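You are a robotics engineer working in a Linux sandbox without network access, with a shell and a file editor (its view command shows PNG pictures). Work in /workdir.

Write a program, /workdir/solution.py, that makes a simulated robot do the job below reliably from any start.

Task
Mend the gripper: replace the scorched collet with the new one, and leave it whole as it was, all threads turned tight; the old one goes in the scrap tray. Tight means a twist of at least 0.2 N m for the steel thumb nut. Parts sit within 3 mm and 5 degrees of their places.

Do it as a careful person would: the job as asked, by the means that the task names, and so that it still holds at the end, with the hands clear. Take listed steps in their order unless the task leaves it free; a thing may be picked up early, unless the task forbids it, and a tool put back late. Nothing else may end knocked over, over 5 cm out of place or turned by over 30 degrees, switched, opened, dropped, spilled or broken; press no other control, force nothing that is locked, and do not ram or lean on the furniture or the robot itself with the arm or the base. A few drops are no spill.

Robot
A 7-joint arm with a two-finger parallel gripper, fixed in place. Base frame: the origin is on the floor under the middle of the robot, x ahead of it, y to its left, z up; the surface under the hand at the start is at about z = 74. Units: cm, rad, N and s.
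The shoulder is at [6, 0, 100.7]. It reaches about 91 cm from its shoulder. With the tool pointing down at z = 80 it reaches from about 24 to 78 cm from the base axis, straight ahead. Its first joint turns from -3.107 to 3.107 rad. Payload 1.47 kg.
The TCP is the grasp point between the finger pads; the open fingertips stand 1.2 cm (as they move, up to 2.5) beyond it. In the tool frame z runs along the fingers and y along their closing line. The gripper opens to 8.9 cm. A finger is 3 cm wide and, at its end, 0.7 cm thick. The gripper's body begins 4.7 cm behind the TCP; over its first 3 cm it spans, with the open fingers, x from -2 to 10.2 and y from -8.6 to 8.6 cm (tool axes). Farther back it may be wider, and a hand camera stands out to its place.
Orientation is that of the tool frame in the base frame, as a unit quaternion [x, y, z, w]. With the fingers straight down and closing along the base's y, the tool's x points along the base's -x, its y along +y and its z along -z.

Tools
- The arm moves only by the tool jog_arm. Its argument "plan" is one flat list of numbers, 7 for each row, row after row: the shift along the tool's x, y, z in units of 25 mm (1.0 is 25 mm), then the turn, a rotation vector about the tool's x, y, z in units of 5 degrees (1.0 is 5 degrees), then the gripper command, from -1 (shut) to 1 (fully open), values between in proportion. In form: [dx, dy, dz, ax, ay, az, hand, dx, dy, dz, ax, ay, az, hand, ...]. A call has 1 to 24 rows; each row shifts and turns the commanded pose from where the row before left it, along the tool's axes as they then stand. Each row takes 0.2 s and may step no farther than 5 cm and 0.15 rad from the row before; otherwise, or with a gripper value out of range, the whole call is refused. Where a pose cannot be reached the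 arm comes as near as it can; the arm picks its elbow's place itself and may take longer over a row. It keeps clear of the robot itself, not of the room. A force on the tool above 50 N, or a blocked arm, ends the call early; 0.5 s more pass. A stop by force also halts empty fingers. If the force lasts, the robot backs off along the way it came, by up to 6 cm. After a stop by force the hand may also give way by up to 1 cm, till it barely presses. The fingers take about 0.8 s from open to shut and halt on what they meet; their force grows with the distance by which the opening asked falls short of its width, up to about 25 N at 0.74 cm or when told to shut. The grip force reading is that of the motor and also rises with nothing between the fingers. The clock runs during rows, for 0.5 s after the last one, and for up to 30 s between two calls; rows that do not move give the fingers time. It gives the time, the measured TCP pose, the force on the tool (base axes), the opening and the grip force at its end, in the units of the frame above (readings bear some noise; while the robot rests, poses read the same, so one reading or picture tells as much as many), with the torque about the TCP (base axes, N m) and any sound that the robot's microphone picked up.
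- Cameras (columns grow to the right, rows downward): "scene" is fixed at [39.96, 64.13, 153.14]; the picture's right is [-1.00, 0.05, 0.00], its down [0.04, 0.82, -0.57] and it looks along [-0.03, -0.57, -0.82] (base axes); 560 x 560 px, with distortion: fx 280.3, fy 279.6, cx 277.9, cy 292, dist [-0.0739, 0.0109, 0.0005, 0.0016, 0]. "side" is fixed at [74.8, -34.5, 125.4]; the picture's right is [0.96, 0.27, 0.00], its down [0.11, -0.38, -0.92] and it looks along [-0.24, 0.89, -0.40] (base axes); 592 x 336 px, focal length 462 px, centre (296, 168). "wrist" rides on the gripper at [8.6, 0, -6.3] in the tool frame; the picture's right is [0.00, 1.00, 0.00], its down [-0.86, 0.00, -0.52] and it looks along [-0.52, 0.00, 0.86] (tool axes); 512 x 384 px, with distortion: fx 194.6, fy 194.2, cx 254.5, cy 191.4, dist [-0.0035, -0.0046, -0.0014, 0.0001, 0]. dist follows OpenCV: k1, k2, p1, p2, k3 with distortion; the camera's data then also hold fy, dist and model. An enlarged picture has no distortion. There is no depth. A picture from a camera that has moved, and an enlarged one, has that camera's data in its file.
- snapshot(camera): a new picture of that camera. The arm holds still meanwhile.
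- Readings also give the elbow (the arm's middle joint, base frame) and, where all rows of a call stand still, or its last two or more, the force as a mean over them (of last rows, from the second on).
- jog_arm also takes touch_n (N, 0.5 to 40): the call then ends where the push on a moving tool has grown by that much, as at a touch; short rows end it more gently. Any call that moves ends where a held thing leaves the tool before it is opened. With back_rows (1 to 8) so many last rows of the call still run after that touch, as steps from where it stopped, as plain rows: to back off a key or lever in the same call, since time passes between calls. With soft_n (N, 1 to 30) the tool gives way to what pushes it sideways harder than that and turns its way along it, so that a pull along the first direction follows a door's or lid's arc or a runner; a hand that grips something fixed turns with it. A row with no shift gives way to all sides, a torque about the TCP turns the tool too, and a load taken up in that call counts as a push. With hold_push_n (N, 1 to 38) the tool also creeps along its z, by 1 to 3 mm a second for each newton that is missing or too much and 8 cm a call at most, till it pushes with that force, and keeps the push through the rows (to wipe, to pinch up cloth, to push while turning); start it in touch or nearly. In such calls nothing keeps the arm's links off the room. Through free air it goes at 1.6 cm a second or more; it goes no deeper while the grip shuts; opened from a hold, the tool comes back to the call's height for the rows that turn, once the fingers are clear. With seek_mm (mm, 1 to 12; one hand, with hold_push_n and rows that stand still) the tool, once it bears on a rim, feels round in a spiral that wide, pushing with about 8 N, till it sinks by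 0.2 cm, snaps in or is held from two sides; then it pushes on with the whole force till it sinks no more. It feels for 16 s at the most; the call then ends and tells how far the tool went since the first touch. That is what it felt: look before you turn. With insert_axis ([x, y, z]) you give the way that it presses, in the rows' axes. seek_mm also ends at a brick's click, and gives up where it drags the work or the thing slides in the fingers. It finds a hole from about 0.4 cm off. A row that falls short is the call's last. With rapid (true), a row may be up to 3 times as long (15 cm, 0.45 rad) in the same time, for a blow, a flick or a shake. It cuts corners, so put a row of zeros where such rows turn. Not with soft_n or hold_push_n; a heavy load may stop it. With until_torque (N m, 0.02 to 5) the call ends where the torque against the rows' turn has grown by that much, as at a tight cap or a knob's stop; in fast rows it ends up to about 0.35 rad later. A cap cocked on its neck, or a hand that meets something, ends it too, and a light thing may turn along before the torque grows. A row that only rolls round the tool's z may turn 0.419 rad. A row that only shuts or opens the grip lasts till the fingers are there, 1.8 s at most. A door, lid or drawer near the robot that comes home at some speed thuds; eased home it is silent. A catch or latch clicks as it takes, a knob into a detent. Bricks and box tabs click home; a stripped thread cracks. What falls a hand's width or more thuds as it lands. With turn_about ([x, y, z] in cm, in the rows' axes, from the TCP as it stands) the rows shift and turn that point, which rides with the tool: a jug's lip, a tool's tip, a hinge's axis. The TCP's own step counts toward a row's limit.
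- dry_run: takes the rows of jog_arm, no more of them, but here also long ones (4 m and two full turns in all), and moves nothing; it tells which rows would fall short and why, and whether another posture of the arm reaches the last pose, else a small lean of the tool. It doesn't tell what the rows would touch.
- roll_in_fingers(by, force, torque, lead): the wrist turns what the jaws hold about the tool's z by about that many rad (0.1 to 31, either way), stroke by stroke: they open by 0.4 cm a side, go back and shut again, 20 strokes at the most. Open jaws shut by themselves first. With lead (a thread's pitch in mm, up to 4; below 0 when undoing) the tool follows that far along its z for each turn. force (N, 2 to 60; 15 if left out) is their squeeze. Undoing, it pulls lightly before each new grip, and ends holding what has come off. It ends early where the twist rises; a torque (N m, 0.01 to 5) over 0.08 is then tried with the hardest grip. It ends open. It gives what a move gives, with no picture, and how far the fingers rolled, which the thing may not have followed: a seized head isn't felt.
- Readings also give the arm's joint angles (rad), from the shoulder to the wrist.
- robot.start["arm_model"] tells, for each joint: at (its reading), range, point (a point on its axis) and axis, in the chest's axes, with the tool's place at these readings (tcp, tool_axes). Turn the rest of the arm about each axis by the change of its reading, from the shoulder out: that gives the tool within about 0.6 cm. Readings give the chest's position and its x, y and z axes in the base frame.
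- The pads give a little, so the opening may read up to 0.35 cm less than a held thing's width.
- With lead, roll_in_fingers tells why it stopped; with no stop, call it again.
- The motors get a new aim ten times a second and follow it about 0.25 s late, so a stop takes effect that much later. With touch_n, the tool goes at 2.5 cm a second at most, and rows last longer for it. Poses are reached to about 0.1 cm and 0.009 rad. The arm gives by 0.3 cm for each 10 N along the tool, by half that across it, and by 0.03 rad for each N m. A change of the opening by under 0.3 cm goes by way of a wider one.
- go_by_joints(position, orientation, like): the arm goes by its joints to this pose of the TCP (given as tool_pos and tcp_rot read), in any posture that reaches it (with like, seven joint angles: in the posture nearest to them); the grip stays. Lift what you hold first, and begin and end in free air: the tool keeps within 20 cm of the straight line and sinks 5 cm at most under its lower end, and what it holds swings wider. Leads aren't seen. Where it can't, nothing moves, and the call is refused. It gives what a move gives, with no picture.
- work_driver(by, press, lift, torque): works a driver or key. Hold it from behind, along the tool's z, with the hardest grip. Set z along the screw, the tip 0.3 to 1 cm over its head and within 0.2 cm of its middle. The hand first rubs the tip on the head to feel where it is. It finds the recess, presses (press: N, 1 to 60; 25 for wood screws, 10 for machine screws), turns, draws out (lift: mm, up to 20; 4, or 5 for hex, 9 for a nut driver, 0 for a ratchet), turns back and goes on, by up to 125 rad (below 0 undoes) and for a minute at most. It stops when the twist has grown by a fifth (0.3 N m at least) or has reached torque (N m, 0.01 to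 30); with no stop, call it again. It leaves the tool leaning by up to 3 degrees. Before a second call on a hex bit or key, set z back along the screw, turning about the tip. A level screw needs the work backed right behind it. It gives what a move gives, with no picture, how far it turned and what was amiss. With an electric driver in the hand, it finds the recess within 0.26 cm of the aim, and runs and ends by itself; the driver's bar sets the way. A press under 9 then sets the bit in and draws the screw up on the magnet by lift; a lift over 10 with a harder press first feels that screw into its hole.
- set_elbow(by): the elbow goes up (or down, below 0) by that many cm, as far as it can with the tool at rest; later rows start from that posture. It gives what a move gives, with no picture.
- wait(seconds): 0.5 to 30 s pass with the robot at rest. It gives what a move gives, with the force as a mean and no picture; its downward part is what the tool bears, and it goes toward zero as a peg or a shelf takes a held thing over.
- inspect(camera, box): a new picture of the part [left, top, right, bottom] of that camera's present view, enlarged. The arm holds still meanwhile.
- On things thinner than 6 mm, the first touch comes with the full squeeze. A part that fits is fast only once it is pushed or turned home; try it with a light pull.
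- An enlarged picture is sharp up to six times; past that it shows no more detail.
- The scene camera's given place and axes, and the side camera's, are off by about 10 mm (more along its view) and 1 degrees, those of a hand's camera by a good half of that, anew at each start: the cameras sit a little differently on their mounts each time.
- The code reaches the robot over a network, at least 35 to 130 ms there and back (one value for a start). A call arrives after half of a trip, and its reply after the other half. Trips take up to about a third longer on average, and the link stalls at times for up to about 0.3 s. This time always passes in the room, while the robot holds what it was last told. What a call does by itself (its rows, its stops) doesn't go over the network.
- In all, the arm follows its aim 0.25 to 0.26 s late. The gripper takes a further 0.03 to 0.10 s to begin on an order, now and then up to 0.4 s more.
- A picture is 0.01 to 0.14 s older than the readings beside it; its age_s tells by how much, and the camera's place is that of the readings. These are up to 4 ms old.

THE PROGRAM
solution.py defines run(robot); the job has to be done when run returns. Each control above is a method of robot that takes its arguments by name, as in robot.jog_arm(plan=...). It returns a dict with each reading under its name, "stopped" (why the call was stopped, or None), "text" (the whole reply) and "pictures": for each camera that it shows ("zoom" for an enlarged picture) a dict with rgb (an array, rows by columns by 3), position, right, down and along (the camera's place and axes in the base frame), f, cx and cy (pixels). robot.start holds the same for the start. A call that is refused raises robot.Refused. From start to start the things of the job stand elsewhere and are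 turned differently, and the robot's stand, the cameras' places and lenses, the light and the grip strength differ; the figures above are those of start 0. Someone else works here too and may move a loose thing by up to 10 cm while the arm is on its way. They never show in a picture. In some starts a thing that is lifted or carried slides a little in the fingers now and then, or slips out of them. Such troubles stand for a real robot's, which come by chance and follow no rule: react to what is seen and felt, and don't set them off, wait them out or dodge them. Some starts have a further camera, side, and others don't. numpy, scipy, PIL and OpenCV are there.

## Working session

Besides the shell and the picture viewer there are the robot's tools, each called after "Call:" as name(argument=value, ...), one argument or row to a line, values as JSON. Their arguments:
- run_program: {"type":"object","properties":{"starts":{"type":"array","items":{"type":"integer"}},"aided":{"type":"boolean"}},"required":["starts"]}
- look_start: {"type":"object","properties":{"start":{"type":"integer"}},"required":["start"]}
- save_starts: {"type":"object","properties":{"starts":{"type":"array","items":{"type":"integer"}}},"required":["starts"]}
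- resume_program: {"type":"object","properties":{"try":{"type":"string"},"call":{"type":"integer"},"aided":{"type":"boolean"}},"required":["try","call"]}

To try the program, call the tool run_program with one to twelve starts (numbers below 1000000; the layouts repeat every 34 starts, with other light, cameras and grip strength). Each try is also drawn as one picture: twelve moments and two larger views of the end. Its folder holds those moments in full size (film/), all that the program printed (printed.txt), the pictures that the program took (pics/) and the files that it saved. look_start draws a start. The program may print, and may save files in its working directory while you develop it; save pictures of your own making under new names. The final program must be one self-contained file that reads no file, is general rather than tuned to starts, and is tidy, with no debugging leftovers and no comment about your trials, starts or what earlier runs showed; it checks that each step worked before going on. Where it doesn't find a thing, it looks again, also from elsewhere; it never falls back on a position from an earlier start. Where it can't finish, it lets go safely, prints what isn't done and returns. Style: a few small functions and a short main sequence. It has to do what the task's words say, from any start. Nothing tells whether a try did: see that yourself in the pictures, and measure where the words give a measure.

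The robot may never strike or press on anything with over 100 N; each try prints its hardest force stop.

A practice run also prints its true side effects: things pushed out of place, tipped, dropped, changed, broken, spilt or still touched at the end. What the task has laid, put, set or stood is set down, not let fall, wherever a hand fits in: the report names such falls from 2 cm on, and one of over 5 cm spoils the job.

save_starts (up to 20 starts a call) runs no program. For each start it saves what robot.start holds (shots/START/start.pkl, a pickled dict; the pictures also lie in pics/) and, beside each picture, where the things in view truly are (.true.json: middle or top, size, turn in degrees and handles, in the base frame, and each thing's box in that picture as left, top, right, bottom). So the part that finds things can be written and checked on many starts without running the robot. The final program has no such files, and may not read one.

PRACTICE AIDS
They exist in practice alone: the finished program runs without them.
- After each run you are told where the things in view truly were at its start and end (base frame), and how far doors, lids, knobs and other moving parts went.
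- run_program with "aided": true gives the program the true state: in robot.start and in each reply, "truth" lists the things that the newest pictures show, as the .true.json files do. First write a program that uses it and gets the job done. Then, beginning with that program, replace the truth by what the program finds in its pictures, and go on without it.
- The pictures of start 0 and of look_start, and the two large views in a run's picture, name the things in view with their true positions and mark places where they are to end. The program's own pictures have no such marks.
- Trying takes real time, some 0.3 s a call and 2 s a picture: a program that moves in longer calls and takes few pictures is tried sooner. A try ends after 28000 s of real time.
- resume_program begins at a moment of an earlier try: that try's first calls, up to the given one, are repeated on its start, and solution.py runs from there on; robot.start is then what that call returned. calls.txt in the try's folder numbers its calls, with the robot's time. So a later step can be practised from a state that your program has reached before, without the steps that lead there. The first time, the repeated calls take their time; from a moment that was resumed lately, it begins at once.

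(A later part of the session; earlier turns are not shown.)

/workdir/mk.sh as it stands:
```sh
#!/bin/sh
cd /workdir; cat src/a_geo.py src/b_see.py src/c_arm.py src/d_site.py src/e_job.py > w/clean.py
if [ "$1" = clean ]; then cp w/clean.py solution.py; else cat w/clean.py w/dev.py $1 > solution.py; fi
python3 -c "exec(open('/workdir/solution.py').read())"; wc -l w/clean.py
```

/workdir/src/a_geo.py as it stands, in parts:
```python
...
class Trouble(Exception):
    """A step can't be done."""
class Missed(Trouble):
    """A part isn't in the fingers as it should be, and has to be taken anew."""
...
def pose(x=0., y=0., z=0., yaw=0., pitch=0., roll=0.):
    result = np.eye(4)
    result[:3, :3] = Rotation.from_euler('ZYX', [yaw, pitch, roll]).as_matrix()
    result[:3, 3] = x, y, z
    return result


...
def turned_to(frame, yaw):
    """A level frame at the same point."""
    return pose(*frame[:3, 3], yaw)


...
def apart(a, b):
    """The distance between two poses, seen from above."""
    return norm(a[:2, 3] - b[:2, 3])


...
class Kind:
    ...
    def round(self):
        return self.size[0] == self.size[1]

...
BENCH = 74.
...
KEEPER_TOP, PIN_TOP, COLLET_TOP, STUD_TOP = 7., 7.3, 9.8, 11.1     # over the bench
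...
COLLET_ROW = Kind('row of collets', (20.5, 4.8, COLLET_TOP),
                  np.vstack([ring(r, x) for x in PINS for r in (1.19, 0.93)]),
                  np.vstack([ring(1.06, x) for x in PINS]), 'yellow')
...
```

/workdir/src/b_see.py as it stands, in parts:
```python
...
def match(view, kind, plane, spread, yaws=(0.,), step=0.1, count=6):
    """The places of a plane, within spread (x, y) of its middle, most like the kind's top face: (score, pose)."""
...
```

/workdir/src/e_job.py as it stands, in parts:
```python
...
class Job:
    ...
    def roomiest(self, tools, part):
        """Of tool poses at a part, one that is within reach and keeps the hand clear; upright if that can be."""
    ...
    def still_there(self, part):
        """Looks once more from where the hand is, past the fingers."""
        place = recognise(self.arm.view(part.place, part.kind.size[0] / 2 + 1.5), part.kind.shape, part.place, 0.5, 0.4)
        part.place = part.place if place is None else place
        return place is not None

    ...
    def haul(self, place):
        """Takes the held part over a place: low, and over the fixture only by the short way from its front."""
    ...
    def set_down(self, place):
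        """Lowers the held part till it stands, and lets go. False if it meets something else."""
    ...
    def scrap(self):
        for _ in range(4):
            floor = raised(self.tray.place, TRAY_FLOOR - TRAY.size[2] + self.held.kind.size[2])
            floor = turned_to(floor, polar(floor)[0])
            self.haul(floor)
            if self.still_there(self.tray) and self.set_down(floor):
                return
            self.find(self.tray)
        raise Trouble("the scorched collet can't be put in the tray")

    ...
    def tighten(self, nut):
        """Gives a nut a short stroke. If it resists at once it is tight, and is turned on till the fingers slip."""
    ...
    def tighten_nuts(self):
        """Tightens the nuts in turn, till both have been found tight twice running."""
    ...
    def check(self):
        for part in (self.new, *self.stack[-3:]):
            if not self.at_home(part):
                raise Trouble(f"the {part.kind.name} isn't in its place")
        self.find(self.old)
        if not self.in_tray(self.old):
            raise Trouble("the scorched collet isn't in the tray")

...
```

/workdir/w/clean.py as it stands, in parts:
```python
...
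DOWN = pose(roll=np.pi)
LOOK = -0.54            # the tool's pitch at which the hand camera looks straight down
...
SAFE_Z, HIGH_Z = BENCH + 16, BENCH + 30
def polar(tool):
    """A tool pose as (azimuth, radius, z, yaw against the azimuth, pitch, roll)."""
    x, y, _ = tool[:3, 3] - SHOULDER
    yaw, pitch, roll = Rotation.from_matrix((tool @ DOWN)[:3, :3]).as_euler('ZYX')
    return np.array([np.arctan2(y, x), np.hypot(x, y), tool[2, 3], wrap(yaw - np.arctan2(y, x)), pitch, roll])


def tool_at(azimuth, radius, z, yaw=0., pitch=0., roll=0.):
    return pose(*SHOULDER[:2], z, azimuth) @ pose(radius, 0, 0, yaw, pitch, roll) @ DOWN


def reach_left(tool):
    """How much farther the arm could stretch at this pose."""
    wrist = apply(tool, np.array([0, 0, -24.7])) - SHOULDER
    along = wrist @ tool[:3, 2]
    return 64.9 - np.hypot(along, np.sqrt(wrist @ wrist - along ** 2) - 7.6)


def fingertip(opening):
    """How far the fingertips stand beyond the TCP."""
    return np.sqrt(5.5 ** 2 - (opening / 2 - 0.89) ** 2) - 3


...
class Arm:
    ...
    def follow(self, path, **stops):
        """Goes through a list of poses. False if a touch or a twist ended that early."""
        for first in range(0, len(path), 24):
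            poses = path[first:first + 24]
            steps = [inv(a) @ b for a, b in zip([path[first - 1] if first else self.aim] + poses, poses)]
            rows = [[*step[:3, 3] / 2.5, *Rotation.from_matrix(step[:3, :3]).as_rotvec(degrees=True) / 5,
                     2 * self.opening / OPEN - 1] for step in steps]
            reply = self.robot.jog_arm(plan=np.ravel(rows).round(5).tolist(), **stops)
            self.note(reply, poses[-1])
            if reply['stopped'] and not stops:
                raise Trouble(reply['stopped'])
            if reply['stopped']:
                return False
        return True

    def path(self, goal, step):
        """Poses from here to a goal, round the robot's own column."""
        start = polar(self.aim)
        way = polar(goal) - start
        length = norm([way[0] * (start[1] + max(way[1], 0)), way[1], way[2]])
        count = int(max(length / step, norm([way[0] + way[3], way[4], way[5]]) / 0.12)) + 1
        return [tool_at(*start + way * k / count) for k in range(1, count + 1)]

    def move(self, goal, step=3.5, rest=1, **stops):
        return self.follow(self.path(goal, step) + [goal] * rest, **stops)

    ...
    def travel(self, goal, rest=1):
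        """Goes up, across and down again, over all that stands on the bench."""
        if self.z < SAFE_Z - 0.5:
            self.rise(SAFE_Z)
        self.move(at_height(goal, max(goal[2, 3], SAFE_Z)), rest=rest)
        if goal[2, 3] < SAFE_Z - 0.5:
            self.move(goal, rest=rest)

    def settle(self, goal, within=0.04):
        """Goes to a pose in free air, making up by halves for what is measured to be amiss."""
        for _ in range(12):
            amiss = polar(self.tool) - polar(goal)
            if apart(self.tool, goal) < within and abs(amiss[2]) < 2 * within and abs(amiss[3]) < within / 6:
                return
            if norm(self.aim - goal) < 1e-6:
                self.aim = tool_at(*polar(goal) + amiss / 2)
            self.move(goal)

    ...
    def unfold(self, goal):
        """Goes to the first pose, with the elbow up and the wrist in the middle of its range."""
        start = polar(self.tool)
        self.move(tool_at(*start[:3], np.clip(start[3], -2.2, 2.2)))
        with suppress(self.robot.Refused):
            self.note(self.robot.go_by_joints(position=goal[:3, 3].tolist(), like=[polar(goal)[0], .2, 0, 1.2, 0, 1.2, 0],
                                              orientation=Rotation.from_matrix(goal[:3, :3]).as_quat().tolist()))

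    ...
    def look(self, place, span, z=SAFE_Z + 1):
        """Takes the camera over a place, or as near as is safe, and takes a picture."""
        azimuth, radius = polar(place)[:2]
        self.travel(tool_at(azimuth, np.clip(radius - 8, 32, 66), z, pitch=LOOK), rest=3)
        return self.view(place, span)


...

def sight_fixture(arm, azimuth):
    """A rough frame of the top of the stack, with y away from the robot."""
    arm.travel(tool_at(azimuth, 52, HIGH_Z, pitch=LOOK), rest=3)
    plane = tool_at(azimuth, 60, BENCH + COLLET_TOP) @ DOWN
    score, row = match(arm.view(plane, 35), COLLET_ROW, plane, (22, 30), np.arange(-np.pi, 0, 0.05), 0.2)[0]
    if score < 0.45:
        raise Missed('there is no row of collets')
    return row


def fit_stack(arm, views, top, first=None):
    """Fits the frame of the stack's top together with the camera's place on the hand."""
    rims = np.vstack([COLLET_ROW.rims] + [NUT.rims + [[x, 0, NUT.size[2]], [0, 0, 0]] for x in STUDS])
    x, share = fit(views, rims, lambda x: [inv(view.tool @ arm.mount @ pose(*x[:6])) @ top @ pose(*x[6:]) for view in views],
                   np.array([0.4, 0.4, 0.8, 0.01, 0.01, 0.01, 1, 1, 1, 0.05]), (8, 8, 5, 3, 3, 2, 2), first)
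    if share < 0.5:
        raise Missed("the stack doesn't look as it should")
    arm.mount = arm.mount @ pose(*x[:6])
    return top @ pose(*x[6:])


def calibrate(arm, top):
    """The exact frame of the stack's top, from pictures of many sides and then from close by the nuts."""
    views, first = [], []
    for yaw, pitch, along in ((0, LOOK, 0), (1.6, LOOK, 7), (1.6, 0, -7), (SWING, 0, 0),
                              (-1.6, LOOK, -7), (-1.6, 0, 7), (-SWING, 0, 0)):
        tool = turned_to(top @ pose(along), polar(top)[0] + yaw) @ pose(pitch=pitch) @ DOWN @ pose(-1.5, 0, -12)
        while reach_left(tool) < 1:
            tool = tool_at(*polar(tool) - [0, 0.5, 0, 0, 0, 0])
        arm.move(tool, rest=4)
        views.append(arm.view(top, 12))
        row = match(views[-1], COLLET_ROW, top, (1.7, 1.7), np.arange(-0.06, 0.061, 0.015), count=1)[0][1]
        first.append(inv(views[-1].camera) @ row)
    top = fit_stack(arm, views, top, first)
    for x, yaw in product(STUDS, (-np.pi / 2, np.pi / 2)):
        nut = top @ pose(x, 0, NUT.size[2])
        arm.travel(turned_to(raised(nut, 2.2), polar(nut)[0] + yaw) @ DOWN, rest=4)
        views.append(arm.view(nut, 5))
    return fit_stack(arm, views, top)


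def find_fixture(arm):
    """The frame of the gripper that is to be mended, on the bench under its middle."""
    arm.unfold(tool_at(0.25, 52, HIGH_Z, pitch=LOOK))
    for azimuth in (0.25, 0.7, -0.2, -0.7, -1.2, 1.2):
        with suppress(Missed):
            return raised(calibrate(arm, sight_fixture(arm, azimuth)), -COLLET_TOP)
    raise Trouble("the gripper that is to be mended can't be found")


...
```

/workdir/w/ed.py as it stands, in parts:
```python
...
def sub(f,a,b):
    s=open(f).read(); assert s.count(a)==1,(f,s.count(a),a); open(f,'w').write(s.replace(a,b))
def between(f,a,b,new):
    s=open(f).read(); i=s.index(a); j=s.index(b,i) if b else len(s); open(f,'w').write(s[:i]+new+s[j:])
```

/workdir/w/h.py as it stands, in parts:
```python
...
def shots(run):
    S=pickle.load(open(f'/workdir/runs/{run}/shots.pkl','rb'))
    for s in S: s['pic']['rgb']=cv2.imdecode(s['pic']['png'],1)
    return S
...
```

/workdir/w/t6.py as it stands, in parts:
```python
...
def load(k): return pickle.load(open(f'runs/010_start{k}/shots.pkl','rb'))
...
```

```bash
cd /workdir; cat > w/e1.py <<'E'
exec(open('/workdir/w/ed.py').read())
between(D,'def sight_fixture(arm, azimuth):','def fit_stack(','''def sight_fixture(arm, azimuth):
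    """A rough frame of the top of the stack, with y away from the robot: seen from afar, then from right over it."""
    row = tool_at(azimuth, 60, BENCH + COLLET_TOP) @ DOWN
    for z, spread in ((HIGH_Z, 28), (HIGH_Z - 6, 6)):
        plane = turned_to(row, polar(row)[0])
        view = arm.look(plane, spread + 11, z)
        score, row = match(view, COLLET_ROW, plane, (spread, spread), np.arange(-np.pi, 0, 0.05), 0.2)[0]
        if score < 0.45:
            raise Missed('there is no row of collets')
    return row


''')
sub(D,'def fit_stack(arm, views, top, first=None):','def fit_stack(arm, views, top, sure, first=None):')
sub(D,'    if share < 0.5:\n','    if share < sure:\n')
sub(D,'fit_stack(arm, views, top, first)','fit_stack(arm, views, top, 0.75, first)')
sub(D,'return fit_stack(arm, views, top)','return fit_stack(arm, views, top, 0.62)')
sub(D,'''        while reach_left(tool) < 1:
            tool = tool_at(*polar(tool) - [0, 0.5, 0, 0, 0, 0])
''','')
sub(D,'''    for azimuth in (0.25, 0.7, -0.2, -0.7, -1.2, 1.2):
        with suppress(Missed):
''','''    mount = arm.mount
    for azimuth in (0.3, 0.9, -0.3, -0.9, 1.4, -1.4, 0.6, 0):
        arm.mount = mount
        with suppress(Missed):
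''')
sub(D,'arm.unfold(tool_at(0.25, 52, HIGH_Z, pitch=LOOK))','arm.unfold(tool_at(0.3, 52, HIGH_Z, pitch=LOOK))')
sub(C,'''def fingertip(opening):''','''def within_reach(tool):
    """A pose, drawn in if need be: an arm that is stretched right out may fold its elbow the wrong way."""
    while reach_left(tool) < 0.4:
        tool = tool_at(*polar(tool) - [0, 0.1, 0, 0, 0, 0])
    return tool


def fingertip(opening):''')
sub(C,'''        for first in range(0, len(path), 24):
''','''        path = [within_reach(tool) for tool in path]
        for first in range(0, len(path), 24):
''')
sub(C,'''        if goal[2, 3] < SAFE_Z - 0.5:
            self.move(goal, rest=rest)
''','''        if goal[2, 3] < SAFE_Z - 0.5 and not self.move(goal, 0.5, rest, touch_n=10):
            raise Missed('something is in the way')
''')
sub(C,'''            if apart(self.tool, goal) < within and abs(amiss[2]) < 2 * within and abs(amiss[3]) < within / 6:
                return
''','''            there = apart(self.tool, goal) < within and abs(amiss[2]) < 2 * within and abs(amiss[3]) < within / 6
            if there or norm(self.force) > 6:
                return
''')
sub(J,'''            floor = turned_to(floor, polar(floor)[0])
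            self.haul(floor)
            if self.still_there(self.tray) and self.set_down(floor):
''','''            self.old.place = floor
            places = [turned_to(floor @ pose(x, y), polar(floor)[0]) @ pose(pitch=pitch)
                      for x, y, pitch in product(range(-3, 4), range(-2, 3), (0, -0.15, -0.3, -0.45))]
            floor = self.roomiest([place @ inv(self.grip) for place in places], self.old) @ self.grip
            self.haul(floor)
            if self.still_there(self.tray) and self.set_down(floor):
''')
E
python3 w/e1.py; ./mk.sh; cat w/ed.py; awk '/^TIGHTEN_NUTS/{p=1} p' runs/021_start11/log.txt | sed "s/aim \[[^]]*\] //; s/q3.*ez [0-9.]*//" | cut -c1-200 | head -120
```

```text
990 w/clean.py
A,B,C,D,J=['/workdir/src/'+x for x in ('a_geo.py','b_see.py','c_arm.py','d_site.py','e_job.py')]
def sub(f,a,b):
    s=open(f).read(); assert s.count(a)==1,(f,s.count(a),a); open(f,'w').write(s.replace(a,b))
def between(f,a,b,new):
    s=open(f).read(); i=s.index(a); j=s.index(b,i) if b else len(s); open(f,'w').write(s[:i]+new+s[j:])
TIGHTEN_NUTS 1103.3
     . 1108.7 [54.35 38.97 89.74][51.4 -0.2 -0.1] F [0.2, -0.3, 0.3] Tz -0.02 w 4.11 0.1  
     . 1111.2 [50.58 41.93 89.67][112.    0.   -0.2] F [0.9, 0.8, -0.1] Tz -0.01 w 4.11 0.2  
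     . 1112.2 [50.66 41.93 88.26][111.8   0.   -0.2] F [0.1, -0.6, 0.6] Tz -0.02 w 4.11 0.1  
     . 1113.1 [50.67 41.94 88.35][111.9   0.   -0.2] F [-0.4, 0.3, -0.5] Tz -0.01 w 4.11 0.0  
     . 1114.1 [50.66 41.93 88.49][111.9   0.   -0.2] F [0.1, 0.4, 0.8] Tz 0.03 w 4.11 0.1  
   settle [50.69 41.93 88.55][111.9   0.   -0. ] 0.08 -> off [-0.03  0.   -0.06] (0.0s)
     . 1116.3 [50.69 41.9  86.61][111.9   0.   -0.2] F [0.3, -0.2, 0.1] Tz -0.02 w 4.11 0.1  
   feel 86.64808174884683 0.3 -> True z 86.61 (0.0s)
     . 1117.2 [50.69 41.89 86.6 ][111.9   0.   -0.2] F [-0.3, 0.3, -0.2] Tz 0.0 w 4.11 0.0  
     . 1118.2 [50.69 41.9  86.48][111.9   0.1  -0.1] F [0.0, 0.3, -0.8] Tz 0.01 w 4.11 0.1  
   settle [50.69 41.93 86.55][111.9   0.   -0. ] 0.1 -> off [-0.   -0.03 -0.07] (0.0s)
     . 1119.5 [50.7  41.9  86.48][111.9   0.   -0.2] F [1.5, 0.8, 0.0] Tz 0.01 w 2.64 21.6  
     . 1125.5 [50.68 41.94 86.43][-25.3   0.   -0. ] F [0.9, 0.8, -0.4] Tz -0.04 w 2.64 20.9  
   stroke thumb nut 2.4 0.11 -> 2.40 z 86.43 (0.0s)
     . 1127.6 [50.67 41.93 86.51][-25.3  -0.   -0.1] F [0.3, -1.0, 0.1] Tz 0.02 w 4.16 0.1  
tighten thumb nut -> 0.00 (0.1s)
     . 1128.3 [50.71 41.93 89.94][-25.3   0.    0.1] F [-0.3, -1.1, -0.3] Tz -0.03 w 4.16 0.2  
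     . 1132.7 [63.21 29.51 89.95][96.2  0.2  0. ] F [0.5, -0.2, -0.1] Tz 0.05 w 4.16 0.1  
     . 1133.7 [63.21 29.47 88.62][96.2  0.2 -0.2] F [0.7, -0.1, -0.7] Tz 0.01 w 4.16 0.0  
   settle [63.14 29.49 88.55][96.  0. -0.] 0.08 -> off [ 0.07 -0.02  0.07] (0.0s)
     . 1135.8 [63.17 29.5  86.64][96.2  0.2  0. ] F [-0.2, 0.2, 0.6] Tz -0.01 w 4.16 0.0  
   feel 86.64808174884683 0.3 -> True z 86.64 (0.0s)
     . 1136.8 [63.17 29.51 86.67][96.2  0.2 -0.2] F [-0.9, 0.6, -0.2] Tz 0.03 w 4.16 0.1  
     . 1137.8 [63.19 29.54 86.54][96.2  0.2 -0.2] F [-0.8, 0.4, -0.5] Tz 0.03 w 4.16 0.1  
   settle [63.14 29.49 86.55][96.  0. -0.] 0.1 -> off [ 0.05  0.05 -0.01] (0.0s)
     . 1139.1 [63.16 29.54 86.54][96.2  0.2  0. ] F [-2.1, -0.1, 0.7] Tz 0.02 w 2.57 21.0  
     . 1144.3 [63.2  29.49 86.5 ][-41.3   0.1  -0. ] F [-2.2, -2.0, 0.4] Tz 0.04 w 2.57 21.3  
   stroke thumb nut 2.4 0.11 -> 2.40 z 86.50 (0.0s)
     . 1145.5 [63.25 29.55 86.61][-41.3   0.1  -0. ] F [0.4, -1.2, -0.5] Tz 0.04 w 4.17 0.0  
tighten thumb nut -> 0.00 (0.0s)
     . 1146.2 [63.19 29.62 89.86][-41.3   0.2  -0.2] F [0.0, 0.0, -0.3] Tz -0.03 w 4.17 0.1  
     . 1151.6 [50.68 41.92 89.94][112.4   0.1  -0.1] F [-0.2, 0.6, 0.2] Tz 0.01 w 4.17 0.1  
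     . 1152.5 [50.68 41.96 88.46][112.3   0.1  -0.2] F [0.2, -0.5, -0.8] Tz -0.03 w 4.17 0.1  
   settle [50.69 41.93 88.55][111.9   0.   -0. ] 0.08 -> off [-0.01  0.03 -0.09] (0.0s)
     . 1154.7 [50.67 41.9  86.63][112.3   0.1  -0.1] F [-0.1, 0.4, -0.5] Tz 0.01 w 4.17 0.0  
   feel 86.64808174884683 0.3 -> True z 86.63 (0.0s)
     . 1155.7 [50.67 41.91 86.66][112.3   0.1  -0.2] F [0.2, 0.6, 1.5] Tz 0.01 w 4.17 0.0  
     . 1156.6 [50.66 41.9  86.53][112.3   0.1  -0.1] F [-0.7, -0.5, 0.3] Tz 0.01 w 4.17 0.1  
   settle [50.69 41.93 86.55][111.9   0.   -0. ] 0.1 -> off [-0.03 -0.03 -0.02] (0.0s)
     . 1157.8 [50.7  41.92 86.53][112.3   0.1  -0.2] F [1.8, 0.8, 0.6] Tz -0.01 w 2.65 20.6  
     . 1164.3 [50.73 41.9  86.49][-25.1  -0.   -0.2] F [-0.2, -0.1, 0.5] Tz 0.09 w 2.61 21.4  
   stroke thumb nut 2.4 0.11 -> 2.39 z 86.49 (0.0s)
     . 1166.2 [50.69 41.85 86.54][-25.1  -0.   -0.2] F [-0.6, 0.1, 0.6] Tz 0.0 w 4.15 0.1  
tighten thumb nut -> 0.00 (0.1s)
     . 1167.0 [50.6  41.84 89.86][-25.2  -0.   -0.2] F [-0.2, -0.3, -0.4] Tz 0.0 w 4.15 0.1  
     . 1171.3 [63.16 29.52 90.03][96.1  0.2  0. ] F [-0.3, -1.0, -0.2] Tz 0.01 w 4.15 0.1  
     . 1172.3 [63.17 29.55 88.63][96.1  0.2  0. ] F [0.5, 0.3, 0.1] Tz -0.01 w 4.15 0.1  
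   settle [63.14 29.49 88.55][96.  0. -0.] 0.08 -> off [0.03 0.06 0.08] (0.0s)
     . 1174.5 [63.17 29.53 86.66][96.   0.2  0. ] F [0.6, 0.1, -0.8] Tz 0.0 w 4.15 0.0  
   feel 86.64808174884683 0.3 -> True z 86.66 (0.0s)
     . 1175.4 [63.17 29.54 86.69][96.1  0.2  0. ] F [-0.6, -0.2, -0.4] Tz -0.04 w 4.15 0.0  
     . 1176.4 [63.19 29.54 86.55][96.1  0.2  0. ] F [0.4, 0.1, 0.0] Tz -0.01 w 4.15 0.1  
   settle [63.14 29.49 86.55][96.  0. -0.] 0.1 -> off [0.05 0.05 0.  ] (0.0s)
     . 1177.8 [63.15 29.55 86.55][96.5  0.1  0.1] F [-0.7, -0.4, 0.4] Tz 0.07 w 2.71 20.5  
     . 1183.7 [63.21 29.45 86.51][-41.1   0.1  -0.1] F [-1.2, -3.2, 1.5] Tz 0.04 w 2.64 21.3  
   stroke thumb nut 2.4 0.11 -> 2.39 z 86.51 (0.0s)
     . 1184.9 [63.22 29.59 86.51][-41.1   0.1  -0.1] F [0.4, 0.4, -0.4] Tz -0.01 w 4.06 0.0  
tighten thumb nut -> 0.00 (0.1s)
     . 1186.4 [63.24 29.54 89.95][-41.1   0.1  -0.1] F [-0.1, -0.4, 0.2] Tz 0.01 w 4.06 0.1  
     . 1192.5 [50.66 41.86 90.02][112.2   0.   -0.2] F [-0.6, 0.5, 0.6] Tz 0.04 w 4.06 0.0  
     . 1193.5 [50.68 41.89 88.52][112.2   0.1  -0.1] F [0.2, -0.2, -0.3] Tz 0.03 w 4.06 0.0  
   settle [50.69 41.93 88.55][111.9   0.   -0. ] 0.08 -> off [-0.01 -0.04 -0.03] (0.0s)
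     . 1195.7 [50.61 41.92 86.63][112.2   0.1  -0.1] F [0.0, 0.3, 0.7] Tz -0.02 w 4.06 0.1  
   feel 86.64808174884683 0.3 -> True z 86.63 (0.0s)
     . 1196.6 [50.62 41.92 86.65][112.2   0.1  -0.1] F [-0.5, 0.4, -0.3] Tz 0.01 w 4.06 0.0  
     . 1197.6 [50.69 41.86 86.52][112.2   0.1  -0.1] F [0.8, -0.3, -0.1] Tz -0.06 w 4.06 0.1  
   settle [50.69 41.93 86.55][111.9   0.   -0. ] 0.1 -> off [-0.   -0.07 -0.03] (0.0s)
     . 1198.9 [50.69 41.93 86.54][112.2   0.   -0.2] F [2.1, 2.4, 0.1] Tz 0.06 w 2.68 21.6  
     . 1201.0 [50.7  41.89 86.55][92.8  0.2 -0.1] F [0.3, -0.5, -0.2] Tz -0.01 w 2.58 20.9  {'stopped': 'stopped in row 6: the torque grew by the amount asked; the commanded pose is now the measured o
   stroke thumb nut 2.4 0.11 -> 0.33 z 86.55 (0.0s)
     . 1202.1 [50.7  41.89 86.55][92.8  0.2 -0.1] F [-0.5, 0.1, -0.3] Tz -0.01 w 4.17 0.1  
     . 1203.1 [50.68 41.9  86.54][89.1  0.2 -0. ] F [1.3, 0.7, -0.4] Tz -0.02 w 4.17 0.0  
   settle [50.69 41.93 86.55][89.  0. -0.] 0.1 -> off [-0.01 -0.03 -0.01] (0.0s)
     . 1204.5 [50.7  41.88 86.55][89.1  0.2 -0.1] F [0.1, -0.5, 0.0] Tz 0.0 w 2.65 20.8  
     . 1208.2 [50.69 41.91 86.52][-2.2  0.1  0.1] F [-1.5, -1.4, 1.1] Tz 0.22 w 2.65 21.0  
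   stroke thumb nut 1.6 0.11 -> 1.59 z 86.52 (0.0s)
     . 1209.4 [50.69 41.91 86.52][-2.7  0.1  0.1] F [-0.2, -0.6, 0.3] Tz 0.0 w 4.09 0.1  
tighten thumb nut -> 1.00 (0.1s)
     . 1210.2 [50.67 41.94 90.  ][-2.7  0.1  0.2] F [-0.5, -0.4, 0.1] Tz 0.02 w 4.09 0.1  
     . 1213.9 [63.19 29.52 89.98][95.9 -0.3 -0. ] F [0.7, 0.4, 0.0] Tz 0.02 w 4.09 0.1  
     . 1214.9 [63.14 29.47 88.5 ][95.9 -0.2 -0. ] F [0.7, -0.6, -0.1] Tz 0.04 w 4.09 0.0  
   settle [63.14 29.49 88.55][96.  0. -0.] 0.08 -> off [-0.   -0.02 -0.05] (0.0s)
     . 1217.0 [63.19 29.53 86.63][95.9 -0.2  0.2] F [1.1, 0.0, -0.2] Tz 0.03 w 4.09 0.1  
   feel 86.64808174884683 0.3 -> True z 86.63 (0.0s)
     . 1218.0 [63.19 29.53 86.64][95.9 -0.2 -0. ] F [0.2, 0.0, 0.1] Tz -0.03 w 4.09 0.0  
     . 1218.9 [63.17 29.53 86.52][95.9 -0.2  0.2] F [-0.4, -0.1, -0.1] Tz 0.01 w 4.09 0.1  
   settle [63.14 29.49 86.55][96.  0. -0.] 0.1 -> off [ 0.03  0.04 -0.03] (0.0s)
     . 1220.3 [63.13 29.52 86.51][95.9 -0.2  0.2] F [-2.5, -0.3, 0.7] Tz 0.05 w 2.69 20.7  
     . 1224.5 [63.17 29.51 86.51][39.   0.3  0.2] F [-1.1, -0.6, -0.2] Tz -0.13 w 2.57 20.6  {'stopped': 'stopped in row 11: the torque grew by the amount asked; the commanded pose is now the measured
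   stroke thumb nut 2.4 0.11 -> 1.00 z 86.51 (0.0s)
     . 1225.8 [63.17 29.51 86.51][39.   0.3  0.2] F [0.4, 0.3, -0.5] Tz 0.01 w 4.15 0.0  
tighten thumb nut -> 0.00 (0.1s)
     . 1227.3 [63.28 29.46 89.93][39.   0.3  0.2] F [0.1, -0.4, 1.1] Tz -0.04 w 4.15 0.0  
     . 1231.1 [50.7  41.95 90.05][111.8   0.3  -0.1] F [0.4, -0.2, 0.9] Tz 0.0 w 4.15 0.0  
     . 1232.0 [50.69 41.96 88.61][111.8   0.3  -0.1] F [0.2, -0.1, -0.7] Tz -0.01 w 4.15 0.1  
   settle [50.69 41.93 88.55][111.9   0.   -0. ] 0.08 -> off [-0.    0.03  0.06] (0.0s)
     . 1234.2 [50.75 41.85 86.71][111.8   0.3  -0.1] F [-0.7, -0.1, -1.1] Tz -0.01 w 4.15 0.1  
   feel 86.64808174884683 0.3 -> True z 86.71 (0.0s)
     . 1235.2 [50.75 41.86 86.73][111.8   0.3  -0.1] F [0.0, 1.0, 0.5] Tz 0.02 w 4.15 0.1  
     . 1236.1 [50.73 41.84 86.61][111.8   0.3  -0.1] F [-0.4, -0.6, 0.3] Tz 0.04 w 4.15 0.1  
   settle [50.69 41.93 86.55][111.9   0.   -0. ] 0.1 -> off [ 0.04 -0.09  0.06] (0.0s)
     . 1237.3 [50.73 41.84 86.61][111.9   0.3  -0.1] F [0.0, -1.4, 1.3] Tz 0.0 w 2.66 20.9  
     . 1239.4 [50.71 41.94 86.62][89.9  0.2  0.1] F [0.6, -0.9, -1.0] Tz -0.02 w 2.63 20.9  {'stopped': 'stopped in row 6: the torque grew by the amount asked; the commanded pose is now the measured o
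   stroke thumb nut 2.4 0.11 -> 0.38 z 86.62 (0.0s)
     . 1240.6 [50.71 41.94 86.62][89.9  0.2  0.1] F [0.2, -0.7, -0.2] Tz 0.01 w 4.04 0.1  
     . 1241.5 [50.72 41.96 86.62][88.9 -0.1 -0.2] F [0.2, -0.5, -0.4] Tz 0.03 w 4.04 0.0  
   settle [50.69 41.93 86.55][89.  0. -0.] 0.1 -> off [0.03 0.03 0.07] (0.0s)
     . 1242.7 [50.71 41.93 86.58][88.9  0.3 -0. ] F [0.2, 0.0, 0.5] Tz 0.0 w 2.64 20.7  
     . 1246.5 [50.67 41.94 86.57][-1.9  0.2 -0. ] F [-0.8, -0.9, 0.3] Tz 0.27 w 2.64 20.9  
   stroke thumb nut 1.6 0.11 -> 1.59 z 86.57 (0.0s)
     . 1247.8 [50.67 41.94 86.57][-2.5  0.2 -0. ] F [-0.3, 0.3, -0.8] Tz 0.0 w 4.07 0.0  
tighten thumb nut -> 1.00 (0.1s)
     . 1249.3 [50.67 42.01 89.91][-2.5  0.2 -0. ] F [0.4, 0.1, -0.2] Tz -0.04 w 4.07 0.1  
     . 1253.9 [63.09 29.51 89.97][96.2 -0.2 -0.1] F [-0.2, -0.3, -1.0] Tz -0.01 w 4.07 0.1  
     . 1254.8 [63.11 29.59 88.5 ][96.2 -0.2 -0.1] F [-0.1, 0.2, 0.1] Tz 0.02 w 4.07 0.1  
     . 1255.8 [63.12 29.58 88.51][96.2 -0.2 -0.1] F [0.1, 0.5, 0.3] Tz 0.0 w 4.07 0.1  
     . 1256.7 [63.09 29.46 88.63][95.8  0.2  0. ] F [-0.2, -0.2, -0.3] Tz -0.02 w 4.07 0.0  
   settle [63.14 29.49 88.55][96.  0. -0.] 0.08 -> off [-0.05 -0.03  0.08] (0.0s)
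     . 1258.9 [63.09 29.39 86.69][95.8  0.2  0. ] F [0.3, 0.1, 0.5] Tz 0.03 w 4.07 0.1  
```

```bash
cd /workdir; for r in runs/020_* runs/021_*; do echo "== $r grip $(grep -o ' w 2.6. [0-9.]*' $r/log.txt | tail -1)"; awk '/^TIGHTEN_NUTS/{p=1} /^CHECK/{p=0} p' $r/log.txt | awk '/^     \./{for(i=1;i<=NF;i++) if($i=="Tz") tz=$(i+1)} /^   stroke/{printf "%s%s(%s) ", ($4=="1.6"?"S":""), $7, tz} END{print ""}'; done
```

```text
== runs/020_start1 grip  w 2.66 28.4
2.40(0.04) 2.40(0.0) 2.39(0.16) 2.40(0.17) 0.31(-0.13) S1.59(0.28) 0.62(-0.13) 0.32(-0.16) S1.59(0.28) 0.15(-0.17) S1.60(-0.04) 0.36(-0.11) S1.58(0.31) 0.03(0.03) S1.60(-0.03) 
== runs/020_start2 grip  w 2.67 27.8
2.40(0.0) 2.40(0.01) 2.38(-0.08) 2.39(0.18) 0.24(-0.17) S1.59(0.21) 0.70(-0.16) 0.28(-0.05) S1.59(0.16) 0.21(-0.14) S1.59(-0.1) 0.29(-0.1) S1.59(0.27) 0.07(-0.01) S1.59(0.12) 
== runs/020_start8 grip  w 2.61 24.5

== runs/020_start9 grip  w 2.65 27.8
2.40(0.04) 2.40(0.0) 2.39(0.17) 2.40(0.17) 0.26(-0.2) S1.59(0.2) 0.56(-0.11) S1.59(0.21) 0.27(-0.16) S1.59(0.28) 0.33(-0.07) S1.59(0.3) 
== runs/021_start10 grip  w 2.68 27.7
2.40(0.0) 2.40(0.01) 2.39(0.13) 2.40(0.01) 0.04(-0.01) S1.60(0.05) 1.08(-0.12) 0.04(-0.01) S1.60(0.09) 0.07(-0.17) S1.59(0.14) 0.07(0.01) S1.59(0.1) 0.16(0.01) S1.59(0.19) 
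== runs/021_start11 grip  w 2.61 20.8
2.40(-0.04) 2.40(0.04) 2.39(0.09) 2.39(0.04) 0.33(-0.01) S1.59(0.22) 1.00(-0.13) 0.38(-0.02) S1.59(0.27) 0.16(-0.11) S1.59(0.31) 2.39(0.01) 0.43(-0.03) S1.60(0.1) 0.94(-0.04) 0.10(0.02) S1.60(0.05) 0.43(-0.03) S1.60(0.26) 0.12(-0.03) S1.60(0.13) 2.40(0.09) 0.14(-0.01) S1.59(0.18) 2.39(0.03) 0.16(-0.01) S1.60(0.14) 0.99(-0.11) 0.18(0.01) S1.60(0.08) 0.43(-0.01) S1.59(0.31) 0.20(0.0) S1.59(0.13) 0.44(-0.04) S1.59(0.32) 
== runs/021_start12 grip 

== runs/021_start13 grip  w 2.67 28.3
2.40(-0.05) 2.40(0.01) 2.39(0.24) 2.39(0.25) 0.32(-0.21) S1.58(0.33) 0.34(-0.13) S1.59(0.13) 0.34(-0.13) S1.58(0.33) 0.24(-0.13) S1.59(0.27) 
== runs/021_start14 grip  w 2.62 27.3
2.40(0.05) 2.40(0.01) 2.36(-0.16) 2.40(0.03) 0.26(-0.18) S1.59(0.21) 1.04(-0.08) 0.28(-0.13) S1.58(0.27) 0.03(-0.15) S1.59(0.23) 0.29(-0.11) S1.58(0.21) 0.02(-0.08) S1.60(-0.02) 
== runs/021_start15 grip  w 2.61 27.9

== runs/021_start16 grip 

== runs/021_start17 grip  w 2.67 28.6
2.40(0.02) 2.40(0.03) 2.39(0.11) 2.40(0.08) 0.34(-0.09) S1.59(0.34) 0.66(-0.04) 0.38(-0.06) S1.59(0.25) 0.15(-0.19) S1.58(0.13) 0.38(-0.01) S1.59(0.27) 0.22(-0.06) S1.59(0.14) 
== runs/021_start18 grip  w 2.66 28.0
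2.40(-0.03) 2.40(0.0) 2.39(0.23) 2.39(0.15) 0.31(-0.15) S1.59(0.25) 0.33(-0.1) S1.60(0.09) 0.32(-0.18) S1.58(0.34) 0.06(-0.13) S1.59(-0.02) 
== runs/021_start19 grip  w 2.66 27.9
2.40(0.01) 2.40(-0.02) 2.40(0.1) 2.40(0.14) 0.34(-0.2) S1.59(0.21) 0.79(-0.08) 0.02(-0.09) S1.59(0.18) 0.35(-0.12) S1.59(-0.05) 0.03(-0.08) S1.60(0.19) 0.03(0.01) S1.59(0.05) 
== runs/021_start3 grip  w 2.65 24.1
2.40(0.01) 2.40(0.03) 2.40(0.1) 2.40(0.11) 0.36(-0.19) S1.59(0.09) 0.76(-0.14) 2.39(0.1) 0.28(-0.16) S1.59(0.28) 0.01(-0.03) S1.60(-0.07) 0.40(-0.16) S1.60(0.05) 2.40(0.1) 0.03(-0.03) S1.59(0.09) 2.39(0.11) 0.09(-0.01) S1.60(-0.03) 0.01(-0.01) S1.60(0.0) 0.07(-0.04) S1.59(0.07) 2.39(0.22) 0.07(-0.05) S1.59(0.09) 2.40(0.11) 0.10(0.04) S1.60(-0.03) 0.01(-0.01) S1.60(0.03) 0.13(-0.01) S1.59(0.06) 0.03(-0.03) S1.60(0.06) 
== runs/021_start8 grip  w 2.67 24.7
2.41(0.0) 2.40(0.0) 2.40(0.05) 2.39(0.14) 0.38(-0.17) S1.59(0.12) 0.51(-0.05) S1.59(0.2) 0.52(-0.02) S1.60(-0.03) 0.20(-0.11) S1.58(0.14) 
```

```bash
cd /workdir; cat > w/t3.py <<'E'
exec(open('/workdir/w/h.py').read())
import os
for r in sorted(glob.glob('/workdir/runs/'+sys.argv[1]+'_*')):
    S=pickle.load(open(r+'/shots.pkl','rb'))
    def nuts(ss):
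        d={}
        for s in ss:
            for t in s['truth']:
                if 'nut' in t['name'] and 'centre' in t and t['centre'][2]>84: d[round(t['centre'][1]/4)]=(t['centre'][2],t['yaw'])
        return [d[k] for k in sorted(d)]
    a,b=nuts(S[:5]),nuts([s for s in S if 'check' in s['tag'] or 'at_home' in s['tag']][-4:])
    print(os.path.basename(r),a,b,[round((y[1]-x[1]+180)%360-180) for x,y in zip(a,b)])
E
python3 w/t3.py '02[01]'; for r in runs/02[01]_*; do awk '/^TIGHTEN_NUTS/{p=1} !p' $r/log.txt | grep '^   stroke thumb nut 4.8' | awk '{printf "%s ", $6}'; echo; done
```

```text
020_start1 [(84.5, -90.0), (84.5, -90.0)] [(84.5, -149.0), (84.5, -92.0)] [-59, -2]
020_start2 [(84.5, -45.0), (84.5, -45.0)] [(84.5, -112.0), (84.5, -47.0)] [-67, -2]
020_start8 [(84.5, -90.0), (84.5, -90.0)] [] []
020_start9 [(84.5, -45.0), (84.5, -45.0)] [(84.5, -128.0), (84.5, -47.0)] [-83, -2]
021_start10 [(84.5, -45.0), (84.5, -45.0)] [(84.5, -108.0), (84.5, -56.0)] [-63, -11]
021_start11 [(84.5, -45.0), (84.5, -45.0)] [(84.5, -108.0), (84.5, -45.0)] [-63, 0]
021_start12 [(84.5, -90.0), (84.5, -90.0)] [] []
021_start13 [(84.5, -90.0), (84.5, -90.0)] [(84.5, 76.0), (84.5, -92.0)] [166, -2]
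021_start14 [(84.5, -45.0), (84.5, -45.0)] [(84.5, -104.0), (84.5, -48.0)] [-59, -3]
021_start15 [(84.5, -45.0), (84.5, -45.0)] [] []
021_start16 [(84.5, -90.0), (84.5, -90.0)] [] []
021_start17 [(84.5, -90.0), (84.5, -90.0)] [(84.5, -162.0), (84.5, -93.0)] [-72, -3]
021_start18 [(84.5, -45.0), (84.5, -45.0)] [(84.5, -109.0), (84.5, -46.0)] [-64, -1]
021_start19 [(84.5, 0.0)] [(84.5, -63.0)] [-63]
021_start3 [(84.5, -90.0), (84.5, -90.0)] [(84.5, -164.0), (84.5, -82.0)] [-74, 8]
021_start8 [(84.5, -90.0), (84.5, -90.0)] [(84.5, -173.0), (84.5, -84.0)] [-83, 6]
4.80 4.81 4.80 4.81 4.80 4.81 4.81 4.80 4.80 4.80 4.80 4.80 4.80 4.80 
4.81 4.79 4.80 4.80 4.80 4.80 4.81 4.80 4.81 4.81 4.81 4.80 4.80 4.80 

4.80 4.81 4.81 4.80 4.80 4.80 4.80 4.80 4.80 4.80 4.80 4.81 4.80 4.80 
4.80 4.81 4.81 4.81 4.81 4.81 4.81 4.80 4.80 4.80 4.80 4.80 4.81 4.81 
4.80 4.80 4.80 4.81 4.80 4.80 4.80 4.81 4.80 4.80 4.80 4.80 4.80 4.80 

4.81 4.80 4.80 4.80 4.80 4.80 4.80 4.81 4.80 4.81 4.80 4.80 4.80 4.80 
4.80 4.80 4.81 4.81 4.81 4.80 4.81 4.80 4.80 4.81 4.81 4.80 4.81 4.80 


4.81 4.80 4.81 4.80 4.80 4.81 4.80 4.81 4.80 4.80 4.81 4.81 4.81 4.81 
4.80 4.80 4.80 4.80 4.80 4.81 4.81 4.80 4.80 4.80 4.80 4.80 4.81 4.81 
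4.81 4.80 4.80 4.80 4.80 4.80 4.80 4.80 4.80 4.80 4.80 4.80 4.80 4.81 
4.80 4.81 4.81 4.81 4.80 4.80 4.81 4.80 4.80 4.80 4.80 4.80 4.81 4.80 
4.80 4.81 4.81 4.80 4.80 4.80 4.81 4.80 4.81 4.80 4.81 4.81 4.81 4.80 
```

```bash
cd /workdir; for r in 021_start13 021_start14; do echo == $r; grep -v '^     \.' runs/$r/log.txt | grep 'roomiest  thumb nut\|^CARRY.*nut\|RAISED' | cut -c1-120; done
```

```text
== 021_start13
CARRY 143.6 thumb nut park
  roomiest  thumb nut -> [ 60.53 -23.78  86.52][-161.1    0.    -0. ] polar [-0.41 59.49 86.52 -2.4   0.   -0.  ] reach 
  roomiest  thumb nut -> [38.41 16.45 76.73][26.9  0.   0. ] polar [ 0.47 36.34 76.73  0.    0.    0.  ] reach 36.1 (0.0
  HAUL RAISED Missed('the fingers are empty')
 SET_DOWN RAISED Missed('the fingers are empty')
  roomiest  thumb nut -> [ 50.63 -23.69  76.72][-131.1    0.    -0. ] polar [-0.49 50.53 76.72 -1.8   0.   -0.  ] reach 
   FEEL RAISED Missed('the fingers are empty')
 TAKE RAISED Missed('the fingers are empty')
  roomiest  thumb nut -> [ 50.65 -23.68  76.72][-131.1    0.    -0. ] polar [-0.49 50.54 76.72 -1.8   0.   -0.  ] reach 
  roomiest  thumb nut -> [38.47 16.48 76.74][26.9  0.  -0. ] polar [ 0.47 36.42 76.74  0.    0.   -0.  ] reach 36.1 (0.0
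CARRY 314.6 thumb nut park
  roomiest  thumb nut -> [60.5  -6.18 86.52][-144.    0.   -0.] polar [-0.11 54.85 86.52 -2.4   0.   -0.  ] reach 16.5 (
  roomiest  thumb nut -> [ 53.54 -39.48  76.69][-39.7   0.    0. ] polar [-0.69 61.79 76.69  0.    0.    0.  ] reach 10.
CARRY 821.0 thumb nut seat
  roomiest  thumb nut -> [ 53.44 -39.45  76.72][-39.7   0.   -0. ] polar [-0.69 61.69 76.72  0.    0.   -0.  ] reach 10.
CARRY 925.6 thumb nut seat
  roomiest  thumb nut -> [38.49 16.43 76.72][26.8  0.  -0. ] polar [ 0.47 36.41 76.72  0.    0.   -0.  ] reach 36.1 (0.2
== 021_start14
CARRY 154.0 thumb nut park
  roomiest  thumb nut -> [70.21 22.42 86.56][-118.3    0.    -0. ] polar [ 0.34 68.01 86.56 -2.4   0.   -0.  ] reach 3.6
  roomiest  thumb nut -> [29.34 44.2  76.64][62.2  0.   0. ] polar [ 1.08 49.98 76.64  0.    0.    0.  ] reach 22.5 (0.0
CARRY 282.7 thumb nut park
  roomiest  thumb nut -> [57.77 34.87 86.56][-103.5    0.    -0. ] polar [ 0.59 62.41 86.56 -2.4   0.   -0.  ] reach 9.1
  roomiest  thumb nut -> [50.84  9.89 76.86][12.4  0.   0. ] polar [ 0.22 45.92 76.86  0.    0.    0.  ] reach 26.6 (0.0
CARRY 833.0 thumb nut seat
  roomiest  thumb nut -> [50.88  9.9  76.76][12.4  0.  -0. ] polar [ 0.22 45.96 76.76  0.    0.   -0.  ] reach 26.5 (0.2
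CARRY 938.8 thumb nut seat
  roomiest  thumb nut -> [29.29 44.27 76.76][62.2  0.  -0. ] polar [ 1.09 50.02 76.76  0.    0.   -0.  ] reach 22.5 (0.1
```

```bash
cd /workdir; cat > w/e2.py <<'E'
exec(open('/workdir/w/ed.py').read())
between(J,'    def tighten_nuts(self):','    def check(self):','''    def tighten_nuts(self):
        """Tightens the nuts in turn, till each has been found tight three times."""
        tight = np.zeros(2)
        for _ in range(14):
            tight += [self.tighten(nut) for nut in self.nuts]
            if tight.min() >= 3:
                return
        raise Trouble("the thumb nuts don't get tight")

''')
E
python3 w/e2.py; ./mk.sh
```

```text
990 w/clean.py
```

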